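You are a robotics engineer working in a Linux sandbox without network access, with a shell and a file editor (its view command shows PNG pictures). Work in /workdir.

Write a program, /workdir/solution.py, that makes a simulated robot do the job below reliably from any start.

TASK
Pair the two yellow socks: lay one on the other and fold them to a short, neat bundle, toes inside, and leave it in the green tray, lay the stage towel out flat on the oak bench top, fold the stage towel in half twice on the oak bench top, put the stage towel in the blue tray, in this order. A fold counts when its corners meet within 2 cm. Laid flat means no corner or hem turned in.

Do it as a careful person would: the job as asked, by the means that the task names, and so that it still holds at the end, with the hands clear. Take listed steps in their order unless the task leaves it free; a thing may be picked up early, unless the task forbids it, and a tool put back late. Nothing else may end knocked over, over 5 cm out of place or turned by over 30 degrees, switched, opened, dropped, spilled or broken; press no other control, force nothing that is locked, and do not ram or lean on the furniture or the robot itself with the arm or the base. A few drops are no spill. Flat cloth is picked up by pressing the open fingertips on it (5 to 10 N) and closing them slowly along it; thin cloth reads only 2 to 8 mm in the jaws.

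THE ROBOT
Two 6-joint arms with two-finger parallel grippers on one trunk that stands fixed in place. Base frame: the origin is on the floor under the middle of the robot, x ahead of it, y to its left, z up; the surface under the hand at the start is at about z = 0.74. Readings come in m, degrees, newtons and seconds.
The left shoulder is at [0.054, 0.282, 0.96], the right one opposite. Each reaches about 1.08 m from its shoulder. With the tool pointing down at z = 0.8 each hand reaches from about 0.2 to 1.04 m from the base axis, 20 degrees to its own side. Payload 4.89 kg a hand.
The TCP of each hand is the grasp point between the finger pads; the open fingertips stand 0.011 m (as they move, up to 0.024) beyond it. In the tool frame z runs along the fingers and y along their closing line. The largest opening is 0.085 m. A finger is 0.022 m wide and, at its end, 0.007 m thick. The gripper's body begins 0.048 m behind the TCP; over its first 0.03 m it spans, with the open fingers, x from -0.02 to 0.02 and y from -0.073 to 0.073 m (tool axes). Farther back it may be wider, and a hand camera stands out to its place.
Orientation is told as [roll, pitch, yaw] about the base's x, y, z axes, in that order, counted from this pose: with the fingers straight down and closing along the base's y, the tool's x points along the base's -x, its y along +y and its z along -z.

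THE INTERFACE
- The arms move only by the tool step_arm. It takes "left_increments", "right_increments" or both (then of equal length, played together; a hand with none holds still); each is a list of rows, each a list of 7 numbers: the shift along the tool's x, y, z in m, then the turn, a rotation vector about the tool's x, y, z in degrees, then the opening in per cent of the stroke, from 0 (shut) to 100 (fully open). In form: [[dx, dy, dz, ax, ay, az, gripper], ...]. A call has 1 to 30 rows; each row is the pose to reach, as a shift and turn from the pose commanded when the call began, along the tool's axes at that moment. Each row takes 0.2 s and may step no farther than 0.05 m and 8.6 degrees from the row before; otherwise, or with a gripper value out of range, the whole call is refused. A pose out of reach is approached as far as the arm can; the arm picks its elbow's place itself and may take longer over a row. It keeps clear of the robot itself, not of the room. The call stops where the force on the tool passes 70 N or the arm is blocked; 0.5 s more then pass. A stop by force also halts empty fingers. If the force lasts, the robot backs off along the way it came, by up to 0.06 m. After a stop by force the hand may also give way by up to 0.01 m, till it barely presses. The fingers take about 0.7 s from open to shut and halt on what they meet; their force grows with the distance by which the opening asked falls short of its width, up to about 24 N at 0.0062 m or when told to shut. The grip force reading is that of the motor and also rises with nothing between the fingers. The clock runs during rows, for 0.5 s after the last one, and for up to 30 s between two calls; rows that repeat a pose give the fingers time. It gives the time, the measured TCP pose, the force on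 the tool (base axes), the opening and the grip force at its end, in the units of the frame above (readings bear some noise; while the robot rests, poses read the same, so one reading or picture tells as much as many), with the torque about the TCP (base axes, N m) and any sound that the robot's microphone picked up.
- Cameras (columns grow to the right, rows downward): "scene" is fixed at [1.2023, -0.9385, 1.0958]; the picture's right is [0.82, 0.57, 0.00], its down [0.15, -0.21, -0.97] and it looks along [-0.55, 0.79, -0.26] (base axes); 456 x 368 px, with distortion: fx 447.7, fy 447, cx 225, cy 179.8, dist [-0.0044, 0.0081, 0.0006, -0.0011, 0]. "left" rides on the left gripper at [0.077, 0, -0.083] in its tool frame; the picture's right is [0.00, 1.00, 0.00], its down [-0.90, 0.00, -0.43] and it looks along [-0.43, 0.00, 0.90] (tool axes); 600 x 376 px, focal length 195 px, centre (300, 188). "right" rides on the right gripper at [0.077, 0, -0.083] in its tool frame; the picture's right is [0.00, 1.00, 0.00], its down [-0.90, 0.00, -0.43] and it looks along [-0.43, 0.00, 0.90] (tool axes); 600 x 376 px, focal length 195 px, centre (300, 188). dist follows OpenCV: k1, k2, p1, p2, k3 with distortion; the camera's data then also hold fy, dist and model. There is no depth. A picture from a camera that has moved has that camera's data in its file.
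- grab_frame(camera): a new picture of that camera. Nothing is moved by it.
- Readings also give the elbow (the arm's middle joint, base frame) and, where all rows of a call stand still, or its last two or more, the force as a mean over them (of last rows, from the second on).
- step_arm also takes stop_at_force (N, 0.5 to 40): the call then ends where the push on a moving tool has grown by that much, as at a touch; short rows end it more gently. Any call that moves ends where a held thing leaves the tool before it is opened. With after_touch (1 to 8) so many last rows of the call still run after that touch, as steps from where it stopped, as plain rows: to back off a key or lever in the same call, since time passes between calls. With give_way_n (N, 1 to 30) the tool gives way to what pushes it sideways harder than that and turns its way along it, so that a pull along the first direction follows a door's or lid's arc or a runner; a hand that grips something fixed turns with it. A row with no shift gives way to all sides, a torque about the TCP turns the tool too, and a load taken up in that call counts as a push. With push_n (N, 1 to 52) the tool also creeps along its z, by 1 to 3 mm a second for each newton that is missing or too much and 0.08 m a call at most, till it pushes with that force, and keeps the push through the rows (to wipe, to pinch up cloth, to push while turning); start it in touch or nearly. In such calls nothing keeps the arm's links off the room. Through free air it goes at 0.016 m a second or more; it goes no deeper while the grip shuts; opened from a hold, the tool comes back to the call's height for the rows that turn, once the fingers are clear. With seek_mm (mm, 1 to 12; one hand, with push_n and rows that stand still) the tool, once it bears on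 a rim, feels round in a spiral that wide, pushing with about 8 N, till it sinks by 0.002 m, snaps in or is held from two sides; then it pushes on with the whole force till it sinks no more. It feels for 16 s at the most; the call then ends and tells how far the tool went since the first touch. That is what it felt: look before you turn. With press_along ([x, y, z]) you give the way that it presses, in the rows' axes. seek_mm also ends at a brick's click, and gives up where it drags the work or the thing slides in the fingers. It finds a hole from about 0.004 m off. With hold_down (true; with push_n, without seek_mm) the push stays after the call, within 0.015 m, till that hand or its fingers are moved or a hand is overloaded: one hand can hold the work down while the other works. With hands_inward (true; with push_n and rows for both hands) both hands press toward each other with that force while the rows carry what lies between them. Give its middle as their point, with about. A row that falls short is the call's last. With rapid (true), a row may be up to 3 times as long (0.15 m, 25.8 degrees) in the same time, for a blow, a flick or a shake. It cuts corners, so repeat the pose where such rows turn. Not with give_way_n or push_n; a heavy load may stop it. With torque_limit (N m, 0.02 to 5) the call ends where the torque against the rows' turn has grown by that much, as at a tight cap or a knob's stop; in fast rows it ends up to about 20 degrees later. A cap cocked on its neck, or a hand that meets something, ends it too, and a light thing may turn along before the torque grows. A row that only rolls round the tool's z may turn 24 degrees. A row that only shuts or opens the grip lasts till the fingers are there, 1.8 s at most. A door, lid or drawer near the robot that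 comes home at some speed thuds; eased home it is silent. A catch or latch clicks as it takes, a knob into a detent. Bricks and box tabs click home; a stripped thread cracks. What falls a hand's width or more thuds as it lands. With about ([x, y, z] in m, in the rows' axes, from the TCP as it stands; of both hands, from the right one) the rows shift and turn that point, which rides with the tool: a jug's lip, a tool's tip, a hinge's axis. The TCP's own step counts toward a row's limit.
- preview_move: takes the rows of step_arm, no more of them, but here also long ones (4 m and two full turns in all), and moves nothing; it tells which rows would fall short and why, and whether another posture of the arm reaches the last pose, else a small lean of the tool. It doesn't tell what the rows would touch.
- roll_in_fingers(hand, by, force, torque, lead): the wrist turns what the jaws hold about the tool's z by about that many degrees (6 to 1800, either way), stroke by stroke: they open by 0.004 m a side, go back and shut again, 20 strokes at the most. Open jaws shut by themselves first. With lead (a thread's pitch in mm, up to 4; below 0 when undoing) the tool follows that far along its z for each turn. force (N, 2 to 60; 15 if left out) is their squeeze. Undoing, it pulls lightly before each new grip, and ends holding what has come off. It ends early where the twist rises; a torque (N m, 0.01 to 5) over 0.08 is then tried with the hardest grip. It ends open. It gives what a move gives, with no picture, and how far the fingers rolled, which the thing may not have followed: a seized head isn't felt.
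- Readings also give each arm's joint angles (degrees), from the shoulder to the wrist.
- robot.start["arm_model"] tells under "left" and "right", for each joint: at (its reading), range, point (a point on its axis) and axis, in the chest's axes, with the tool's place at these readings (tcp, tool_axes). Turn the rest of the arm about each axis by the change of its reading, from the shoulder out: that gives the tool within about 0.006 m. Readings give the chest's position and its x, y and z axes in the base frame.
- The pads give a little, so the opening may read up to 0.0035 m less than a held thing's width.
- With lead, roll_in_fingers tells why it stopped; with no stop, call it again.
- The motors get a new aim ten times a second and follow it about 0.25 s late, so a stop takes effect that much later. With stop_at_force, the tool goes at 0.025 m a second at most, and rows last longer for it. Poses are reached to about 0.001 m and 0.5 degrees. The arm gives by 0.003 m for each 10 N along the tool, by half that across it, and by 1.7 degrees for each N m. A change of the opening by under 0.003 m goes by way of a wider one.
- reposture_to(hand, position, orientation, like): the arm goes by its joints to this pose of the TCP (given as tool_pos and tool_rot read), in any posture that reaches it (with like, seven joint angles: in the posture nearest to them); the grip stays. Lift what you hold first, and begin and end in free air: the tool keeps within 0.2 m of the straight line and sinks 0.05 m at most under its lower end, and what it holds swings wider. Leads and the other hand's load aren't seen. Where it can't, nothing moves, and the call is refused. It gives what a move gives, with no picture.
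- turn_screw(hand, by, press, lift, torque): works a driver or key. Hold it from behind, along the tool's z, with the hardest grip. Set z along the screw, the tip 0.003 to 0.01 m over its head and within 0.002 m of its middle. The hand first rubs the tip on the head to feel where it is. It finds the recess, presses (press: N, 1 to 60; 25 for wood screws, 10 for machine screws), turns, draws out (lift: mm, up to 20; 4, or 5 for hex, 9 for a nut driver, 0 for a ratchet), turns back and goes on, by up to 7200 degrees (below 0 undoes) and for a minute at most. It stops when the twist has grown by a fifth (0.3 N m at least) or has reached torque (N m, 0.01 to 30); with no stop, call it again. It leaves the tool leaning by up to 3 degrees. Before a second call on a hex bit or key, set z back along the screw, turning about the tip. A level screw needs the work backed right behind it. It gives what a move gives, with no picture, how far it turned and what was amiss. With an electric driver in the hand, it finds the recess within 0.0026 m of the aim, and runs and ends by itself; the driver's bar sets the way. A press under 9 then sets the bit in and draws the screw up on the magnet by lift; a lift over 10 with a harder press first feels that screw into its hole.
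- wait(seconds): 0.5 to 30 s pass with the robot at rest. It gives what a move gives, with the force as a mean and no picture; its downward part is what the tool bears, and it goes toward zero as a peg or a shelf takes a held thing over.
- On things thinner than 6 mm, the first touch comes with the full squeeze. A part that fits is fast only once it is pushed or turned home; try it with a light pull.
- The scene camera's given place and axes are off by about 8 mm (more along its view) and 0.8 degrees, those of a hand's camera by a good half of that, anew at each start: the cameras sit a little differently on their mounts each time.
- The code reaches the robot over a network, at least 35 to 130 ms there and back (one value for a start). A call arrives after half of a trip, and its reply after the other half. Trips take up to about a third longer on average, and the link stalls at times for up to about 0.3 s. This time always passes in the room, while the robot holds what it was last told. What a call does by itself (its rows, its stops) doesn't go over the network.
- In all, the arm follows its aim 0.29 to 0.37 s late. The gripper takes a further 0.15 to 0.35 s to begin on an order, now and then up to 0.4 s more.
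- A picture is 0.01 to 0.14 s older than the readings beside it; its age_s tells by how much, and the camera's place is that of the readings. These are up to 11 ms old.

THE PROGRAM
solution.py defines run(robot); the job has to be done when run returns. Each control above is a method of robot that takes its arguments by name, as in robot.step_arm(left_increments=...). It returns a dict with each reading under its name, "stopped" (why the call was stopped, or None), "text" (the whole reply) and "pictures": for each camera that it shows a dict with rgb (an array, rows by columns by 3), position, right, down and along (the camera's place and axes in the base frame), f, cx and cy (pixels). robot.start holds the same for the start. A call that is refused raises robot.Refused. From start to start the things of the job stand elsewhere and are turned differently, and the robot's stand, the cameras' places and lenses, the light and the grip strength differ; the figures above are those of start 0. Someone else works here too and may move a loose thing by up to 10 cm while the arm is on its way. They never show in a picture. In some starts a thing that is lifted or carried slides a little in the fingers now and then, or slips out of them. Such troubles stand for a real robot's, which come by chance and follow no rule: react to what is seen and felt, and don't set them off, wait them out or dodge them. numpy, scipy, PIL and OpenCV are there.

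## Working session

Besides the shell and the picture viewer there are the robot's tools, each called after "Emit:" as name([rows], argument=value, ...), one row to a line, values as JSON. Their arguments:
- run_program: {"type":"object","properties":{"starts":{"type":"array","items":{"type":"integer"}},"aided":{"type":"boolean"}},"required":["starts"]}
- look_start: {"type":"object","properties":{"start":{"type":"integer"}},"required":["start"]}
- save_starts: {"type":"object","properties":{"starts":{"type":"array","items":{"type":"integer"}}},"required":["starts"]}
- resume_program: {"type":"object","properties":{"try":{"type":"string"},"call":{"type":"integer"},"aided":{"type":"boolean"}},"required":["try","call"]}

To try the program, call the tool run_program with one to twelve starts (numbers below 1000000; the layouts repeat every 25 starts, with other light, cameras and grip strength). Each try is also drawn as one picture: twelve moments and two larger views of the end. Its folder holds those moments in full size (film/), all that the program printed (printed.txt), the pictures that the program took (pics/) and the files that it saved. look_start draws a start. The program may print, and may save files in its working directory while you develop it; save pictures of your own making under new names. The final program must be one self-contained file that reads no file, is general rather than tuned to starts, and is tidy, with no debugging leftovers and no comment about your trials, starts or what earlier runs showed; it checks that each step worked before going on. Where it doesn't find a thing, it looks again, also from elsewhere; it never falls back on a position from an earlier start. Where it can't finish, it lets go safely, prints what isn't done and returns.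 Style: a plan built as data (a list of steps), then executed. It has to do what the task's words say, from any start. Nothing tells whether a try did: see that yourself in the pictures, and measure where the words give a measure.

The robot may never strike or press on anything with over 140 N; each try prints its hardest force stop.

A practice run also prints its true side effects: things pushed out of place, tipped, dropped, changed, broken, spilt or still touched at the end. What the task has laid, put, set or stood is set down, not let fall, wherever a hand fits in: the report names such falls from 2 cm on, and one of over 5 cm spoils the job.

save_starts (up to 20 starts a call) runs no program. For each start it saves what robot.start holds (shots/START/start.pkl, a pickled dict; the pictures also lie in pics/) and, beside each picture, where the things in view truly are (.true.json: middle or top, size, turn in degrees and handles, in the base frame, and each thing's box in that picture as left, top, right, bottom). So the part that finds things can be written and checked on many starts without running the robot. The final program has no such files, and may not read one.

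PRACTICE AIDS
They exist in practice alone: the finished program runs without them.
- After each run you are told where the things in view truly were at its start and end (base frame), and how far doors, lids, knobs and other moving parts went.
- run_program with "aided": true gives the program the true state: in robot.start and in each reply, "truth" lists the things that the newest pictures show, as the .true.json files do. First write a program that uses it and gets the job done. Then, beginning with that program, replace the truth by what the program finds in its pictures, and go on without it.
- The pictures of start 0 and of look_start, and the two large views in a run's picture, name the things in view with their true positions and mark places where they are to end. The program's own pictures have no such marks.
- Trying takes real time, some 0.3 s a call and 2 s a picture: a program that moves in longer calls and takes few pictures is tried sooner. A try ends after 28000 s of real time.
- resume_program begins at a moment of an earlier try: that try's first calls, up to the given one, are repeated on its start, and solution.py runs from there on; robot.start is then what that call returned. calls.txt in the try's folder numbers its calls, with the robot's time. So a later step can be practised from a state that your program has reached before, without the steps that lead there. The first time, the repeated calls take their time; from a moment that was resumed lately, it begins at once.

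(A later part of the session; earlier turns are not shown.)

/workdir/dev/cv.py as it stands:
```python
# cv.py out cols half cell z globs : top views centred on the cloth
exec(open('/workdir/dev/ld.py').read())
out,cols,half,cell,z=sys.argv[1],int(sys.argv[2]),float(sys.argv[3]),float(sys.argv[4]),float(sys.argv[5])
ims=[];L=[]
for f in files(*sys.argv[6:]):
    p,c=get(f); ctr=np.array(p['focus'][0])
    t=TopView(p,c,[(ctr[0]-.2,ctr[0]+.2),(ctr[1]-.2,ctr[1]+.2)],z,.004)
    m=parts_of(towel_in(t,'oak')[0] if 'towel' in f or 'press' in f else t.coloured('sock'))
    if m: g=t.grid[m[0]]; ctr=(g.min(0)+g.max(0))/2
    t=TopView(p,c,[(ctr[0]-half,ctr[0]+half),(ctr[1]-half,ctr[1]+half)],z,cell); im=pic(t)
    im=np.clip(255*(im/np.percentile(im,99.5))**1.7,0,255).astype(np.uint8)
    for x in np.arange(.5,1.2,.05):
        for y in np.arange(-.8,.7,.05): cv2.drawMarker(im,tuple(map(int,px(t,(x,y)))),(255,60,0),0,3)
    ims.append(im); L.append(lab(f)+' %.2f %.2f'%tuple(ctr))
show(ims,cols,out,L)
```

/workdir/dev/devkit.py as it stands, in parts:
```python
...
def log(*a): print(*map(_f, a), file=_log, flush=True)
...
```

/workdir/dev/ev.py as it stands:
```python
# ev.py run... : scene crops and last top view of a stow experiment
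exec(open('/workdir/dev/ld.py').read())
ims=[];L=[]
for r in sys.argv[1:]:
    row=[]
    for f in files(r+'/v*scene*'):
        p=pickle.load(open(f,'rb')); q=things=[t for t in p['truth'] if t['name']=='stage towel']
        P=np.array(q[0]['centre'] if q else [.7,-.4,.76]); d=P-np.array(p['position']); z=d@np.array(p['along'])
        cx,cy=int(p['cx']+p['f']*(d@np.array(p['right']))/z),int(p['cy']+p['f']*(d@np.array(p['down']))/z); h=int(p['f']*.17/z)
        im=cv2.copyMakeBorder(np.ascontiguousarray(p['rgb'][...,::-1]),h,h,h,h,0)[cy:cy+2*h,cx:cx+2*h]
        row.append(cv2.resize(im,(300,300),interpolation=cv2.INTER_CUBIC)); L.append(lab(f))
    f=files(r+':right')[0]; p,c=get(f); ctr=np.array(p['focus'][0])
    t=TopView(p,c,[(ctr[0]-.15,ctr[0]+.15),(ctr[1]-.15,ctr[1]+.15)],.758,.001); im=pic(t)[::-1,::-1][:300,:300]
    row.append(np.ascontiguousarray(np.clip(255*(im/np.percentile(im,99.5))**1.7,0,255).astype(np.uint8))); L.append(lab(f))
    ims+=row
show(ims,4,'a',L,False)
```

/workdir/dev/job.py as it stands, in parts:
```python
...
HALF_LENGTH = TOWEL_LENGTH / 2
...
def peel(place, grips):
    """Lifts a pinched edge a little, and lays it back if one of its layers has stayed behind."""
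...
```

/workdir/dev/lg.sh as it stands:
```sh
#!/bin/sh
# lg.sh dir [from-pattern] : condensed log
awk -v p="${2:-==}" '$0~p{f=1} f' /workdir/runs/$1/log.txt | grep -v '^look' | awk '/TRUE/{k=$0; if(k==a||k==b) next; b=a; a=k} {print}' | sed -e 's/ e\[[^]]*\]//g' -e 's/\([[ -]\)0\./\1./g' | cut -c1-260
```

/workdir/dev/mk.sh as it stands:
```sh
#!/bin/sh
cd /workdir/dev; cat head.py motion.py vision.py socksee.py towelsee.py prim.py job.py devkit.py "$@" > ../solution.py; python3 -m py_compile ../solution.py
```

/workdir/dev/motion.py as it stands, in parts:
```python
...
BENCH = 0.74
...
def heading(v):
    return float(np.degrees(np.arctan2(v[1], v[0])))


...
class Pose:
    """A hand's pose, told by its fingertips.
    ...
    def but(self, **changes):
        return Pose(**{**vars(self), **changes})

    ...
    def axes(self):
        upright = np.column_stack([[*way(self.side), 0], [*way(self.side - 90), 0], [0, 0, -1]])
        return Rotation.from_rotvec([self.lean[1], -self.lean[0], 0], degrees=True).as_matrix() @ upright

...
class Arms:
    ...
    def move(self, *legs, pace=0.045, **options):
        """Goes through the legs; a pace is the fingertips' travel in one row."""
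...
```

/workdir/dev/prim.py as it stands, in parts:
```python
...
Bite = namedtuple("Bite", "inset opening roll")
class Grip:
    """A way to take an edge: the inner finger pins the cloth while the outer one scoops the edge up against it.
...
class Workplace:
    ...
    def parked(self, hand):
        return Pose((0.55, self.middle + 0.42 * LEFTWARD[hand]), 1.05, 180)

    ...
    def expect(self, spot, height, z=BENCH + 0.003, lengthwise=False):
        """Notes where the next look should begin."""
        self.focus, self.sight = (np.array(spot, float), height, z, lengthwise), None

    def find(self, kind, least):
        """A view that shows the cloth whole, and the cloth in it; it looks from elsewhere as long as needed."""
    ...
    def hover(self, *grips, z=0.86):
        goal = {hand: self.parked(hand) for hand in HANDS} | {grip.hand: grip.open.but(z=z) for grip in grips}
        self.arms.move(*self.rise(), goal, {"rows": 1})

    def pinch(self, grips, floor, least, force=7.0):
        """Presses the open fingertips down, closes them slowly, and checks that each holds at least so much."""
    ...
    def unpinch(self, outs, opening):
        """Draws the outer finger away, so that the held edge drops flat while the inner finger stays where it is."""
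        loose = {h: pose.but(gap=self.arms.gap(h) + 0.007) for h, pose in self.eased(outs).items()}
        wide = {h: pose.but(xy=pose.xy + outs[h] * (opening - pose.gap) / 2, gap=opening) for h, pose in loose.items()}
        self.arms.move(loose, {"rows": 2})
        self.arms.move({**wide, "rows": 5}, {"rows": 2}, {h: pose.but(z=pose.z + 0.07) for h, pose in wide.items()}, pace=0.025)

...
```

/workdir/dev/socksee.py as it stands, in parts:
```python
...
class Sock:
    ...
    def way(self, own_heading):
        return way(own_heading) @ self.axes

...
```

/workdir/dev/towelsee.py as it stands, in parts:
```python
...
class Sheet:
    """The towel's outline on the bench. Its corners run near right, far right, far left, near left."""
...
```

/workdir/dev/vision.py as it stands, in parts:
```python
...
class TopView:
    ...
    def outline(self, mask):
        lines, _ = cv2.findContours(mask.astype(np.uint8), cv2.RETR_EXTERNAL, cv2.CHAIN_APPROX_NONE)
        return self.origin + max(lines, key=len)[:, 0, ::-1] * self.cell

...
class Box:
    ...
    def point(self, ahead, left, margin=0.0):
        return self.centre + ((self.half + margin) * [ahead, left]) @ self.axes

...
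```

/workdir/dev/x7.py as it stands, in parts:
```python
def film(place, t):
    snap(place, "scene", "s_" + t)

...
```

View /workdir/view/a.png

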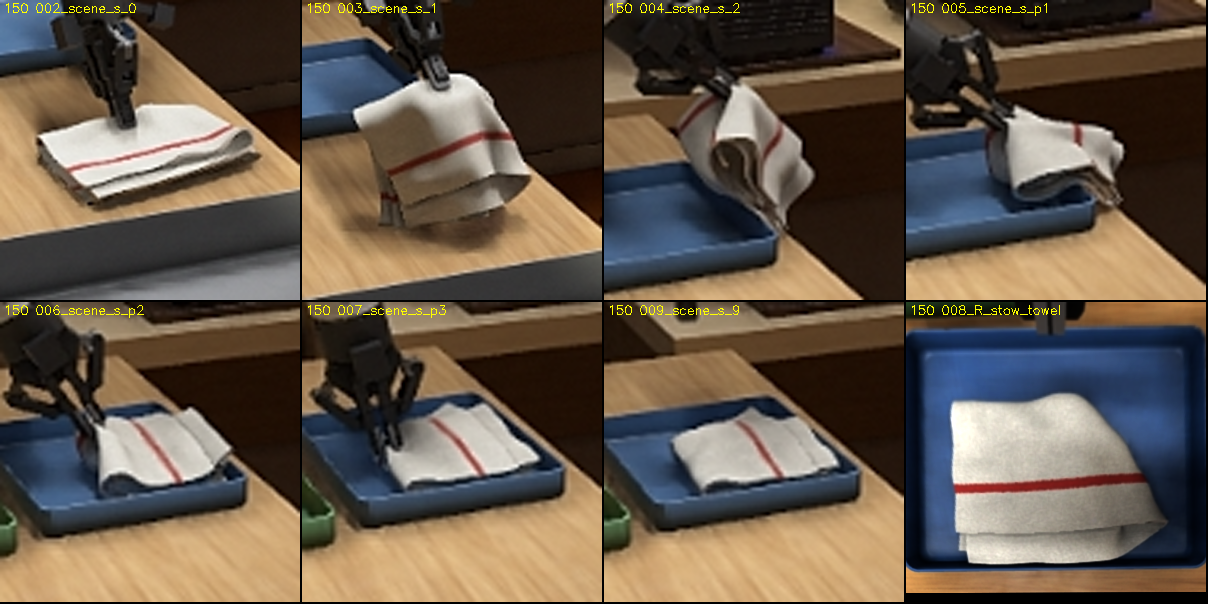

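```bash
cd /workdir/dev; cat >> x7.py <<'E'

def spin(place, turn, force=4.0, goal=None):
    arms = place.arms
    top, cloth = place.find("towel", 0.012)
    sheet, heart = Sheet(top, cloth), top.grid[cloth].mean(axis=0)
    side = heading(sheet.axes[0]) + (90 if turn > 0 else 270)
    p = Pose(heart, BENCH + 0.016, side, gap=0.085)
    arms.move({"right": p.but(z=0.86), "left": place.parked("left")}, {"right": p.but(z=0.79)}, {"right": p, "pace": 0.012})
    there = p.but(side=side + turn - heading(sheet.axes[0]), xy=heart if goal is None else goal)
    arms.move({"right": p, "rows": 4}, {"right": there, "rows": 20}, {"rows": 2}, push_n=force)
    film(place, "spun")
    arms.move({"right": there.but(z=0.86)})
    place.expect(there.xy, 0.3, BENCH + 0.012)

def by_end(place, bite, shift=0.0, path=None):
    arms = place.arms
    top, cloth = place.find("towel", 0.012)
    sheet, heart = Sheet(top, cloth), top.grid[cloth].mean(axis=0)
    own = (sheet.outline - heart) @ sheet.axes.T
    edge = sheet.outline[np.where(np.abs(own[:, 0] - shift) < 0.003, -own[:, 1], -1).argmax()]
    grip = Grip("right", edge, -sheet.axes[1], bite, -1); log(grip.open.side, grip.open.lean)
    tray = place.boxes["blue"]
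    place.hover(grip)
    place.pinch([grip], BENCH + 0.002, 0.003)
    film(place, "0")
    peel(place, [grip]); film(place, "1")
    inward, wall = -tray.axes[1], tray.point(0, 1) + tray.axes[0] * shift
    first, last = heading(grip.out), heading(inward)
    def held(xy, height, turn, back):
        return {"right": Pose(xy, BENCH + height, grip.shut.side + turn - first, - way(turn) * back)}
    end = tray.half[1] + HALF_LENGTH / 2 - grip.bite.inset
    path = path or ((-0.04, 0.075, 30), (0.03, 0.1, 30), (0.09, 0.135, 30), (0.14, 0.135, 30), (end - 0.03, 0.075, 25), (end, 0.024, 10))
    for i, (depth, height, back) in enumerate(path):
        arms.move(held(wall + inward * depth, height, last, back), pace=0.02)
        if i in (1, 3, 4): film(place, "p%d" % i)
    place.unpinch({"right": inward}, grip.bite.inset + 0.017)
    place.expect(tray.centre, 0.28, BENCH + 0.019); place.find("towel", 0.012); film(place, "9")
E
cat > xp.py <<'E'

def experiment(place):
    spin(place, 90)
    by_end(place, Bite(0.04, 0.055, 14))
E
./mk.sh xs.py x7.py xp.py
```

```text
(no output)
```

Emit:
resume_program(try="032_start150", call=131, aided=true)

```text
start 150: the program ran to its end; ended at 317 s after 30 calls; force stops 0; side effects: none; picture: runs/036_start150/film.png
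truly, at the start (base frame, m): green tray inside top [0.943, -0.358, 0.744], turned -87.0 degrees; yellow sock middle [0.729, 0.008, 0.742]; yellow sock middle [0.891, 0.009, 0.743]; stage towel middle [0.809, 0.403, 0.768]; oak bench top top [0.949, -0.15, 0.74], turned -90.0 degrees; blue tray inside top [0.711, -0.434, 0.744], turned -89.0 degrees; blue tray middle [0.711, -0.434, 0.757], turned -89.0 degrees; grey basket middle [0.832, 0.406, 0.775], turned -94.0 degrees
truly, at the end (base frame, m): green tray inside top [0.943, -0.358, 0.744], turned -87.0 degrees; yellow sock middle [0.945, -0.366, 0.76]; yellow sock middle [0.95, -0.366, 0.76]; stage towel middle [0.716, -0.447, 0.756]; oak bench top top [0.949, -0.15, 0.74], turned -90.0 degrees; blue tray inside top [0.711, -0.434, 0.744], turned -89.0 degrees; blue tray middle [0.711, -0.434, 0.757], turned -89.0 degrees; green tray middle [0.943, -0.358, 0.757], turned -87.0 degrees; grey basket middle [0.83, 0.406, 0.775], turned -94.0 degrees
```

```bash
cd /workdir/dev; python3 ev.py 036_start150; ./lg.sh 036_start150 | cut -c1-200; python3 cv.py b 4 .15 .0008 .752 '036_start150/v00[13]*'
```

```text
== stow_towel
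[278.6 +5] n2   l: [.734, .023, .97] s180 l[.0, .0] F[-.1, .1, .0] gap .0 r: [.55, -.437, 1.05] s180 l[.0, .0] F[.9, -.4, -.3] gap .0
   TRUE  [.707, .001, .751] [[.605, -.082, .751], [.822, -.071, .748], [.8, .088, .754], [.589, .057, .743]] top .782 sides [.217, .161, .213, .14]
find towel [.71, .023] .33 area .035 cut .0
[282.8 +7] n17   l: [.55, .403, 1.05] s180 l[.0, .0] F[.0, -1.4, .1] gap .0 r: [.709, -.001, .756] s95 l[.0, .0] F[-.2, -.8, 1.8] gap 85.2
[288.6 +19] n26 {'push_n': 4.0}  r: [.709, -.001, .756] s180 l[.0, .0] F[.2, .4, 4.1] gap 85.2
   TRUE  [.705, .003, .751] [[.631, -.102, .743], [.772, -.11, .751], [.794, .105, .75], [.632, .109, .754]] top .78 sides [.141, .216, .162, .211]
[290.0 +4] n3   r: [.709, -.001, .86] s180 l[.0, .0] F[-1.0, -.2, -.1] gap 85.2
[291.4 +1] n4   l: [.55, .403, 1.05] s180 l[.0, .0] F[.0, .5, .1] gap .0 r: [.738, -.001, .94] s180 l[.0, .0] F[.4, -.1, -.4] gap .0
   TRUE  [.705, .004, .751] [[.631, -.102, .743], [.772, -.11, .751], [.794, .105, .749], [.633, .109, .754]] top .779 sides [.141, .216, .161, .211]
find towel [.709, -.001] .3 area .034 cut .0
175.061 [1.205, 13.948]
[293.1 +3] n4   l: [.55, .403, 1.05] s180 l[.0, .0] F[.2, .0, -.7] gap .0 r: [.693, -.093, .86] s175 l[1.0, 14.0] F[.4, .2, .2] gap 55.3
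[294.6 +3] n4   r: [.693, -.093, .745] s175 l[1.0, 14.0] F[-.1, -.4, .5] gap 55.3
[297.4 +13] n11 {'push_n': 7.0}  r: [.695, -.074, .745] s175 l[1.0, 14.0] F[1.0, -3.7, 8.3] gap 10.1
[298.5 +6] n2   r: [.695, -.074, .757] s175 l[1.0, 14.0] F[.8, -.1, 1.5] gap 9.1
   TRUE  [.704, .001, .754] [[.639, -.091, .769], [.759, -.111, .76], [.793, .101, .749], [.631, .104, .754]] top .798 sides [.122, .215, .162, .195]
[300.2 +9] n5   r: [.698, -.037, .805] s175 l[1.0, 14.0] F[.6, -.8, .1] gap 9.1
   TRUE  [.705, .011, .767] [[.643, -.057, .816], [.752, -.083, .81], [.793, .101, .749], [.631, .104, .754]] top .846 sides [.112, .189, .162, .161]
peel right 0 110
[303.4 +17] n11   r: [.708, -.252, .815] s180 l[.0, 30.0] F[.6, -.8, -.3] gap 9.1
[304.8 +7] n4   r: [.708, -.322, .84] s180 l[.0, 30.0] F[-1.0, .0, -1.6] gap 9.1
   TRUE  [.71, -.267, .788] [[.654, -.344, .847], [.766, -.36, .829], [.786, -.167, .75], [.625, -.189, .754]] top .883 sides [.113, .194, .162, .158]
[306.4 +9] n4   r: [.708, -.381, .875] s180 l[.0, 30.0] F[.1, -.5, -.9] gap 9.1
[307.6 +6] n3   r: [.708, -.432, .875] s180 l[.0, 30.0] F[-1.0, 1.0, -1.0] gap 9.1
   TRUE  [.709, -.409, .807] [[.654, -.456, .882], [.775, -.462, .868], [.78, -.324, .756], [.637, -.345, .747]] top .917 sides [.121, .138, .145, .112]
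[309.4 +9] n4   r: [.708, -.473, .815] s180 l[.0, 25.0] F[-.1, -.2, .1] gap 8.8
   TRUE  [.711, -.431, .774] [[.663, -.506, .813], [.776, -.501, .811], [.779, -.325, .757], [.637, -.345, .747]] top .855 sides [.113, .176, .143, .163]
[310.7 +8] n3   r: [.708, -.503, .764] s180 l[.0, 10.0] F[.1, .3, 2.8] gap 8.8
[312.0 +5] n3   r: [.708, -.503, .765] s180 l[.0, 10.0] F[-.2, .1, .7] gap 15.5
[314.6 +8] n10   r: [.708, -.524, .835] s180 l[.0, 10.0] F[.2, -.1, .2] gap 57.1
[316.3 +2] n5   l: [.55, .403, 1.05] s180 l[.0, .0] F[.9, .1, .7] gap .0 r: [.74, -.434, .92] s180 l[.0, .0] F[.2, .0, .1] gap .0
   TRUE  [.716, -.447, .756] [[.663, -.562, .762], [.8, -.541, .751], [.779, -.325, .757], [.637, -.345, .747]] top .788 sides [.139, .217, .143, .219]
find towel [.708, -.434] .28 area .035 cut .0
```

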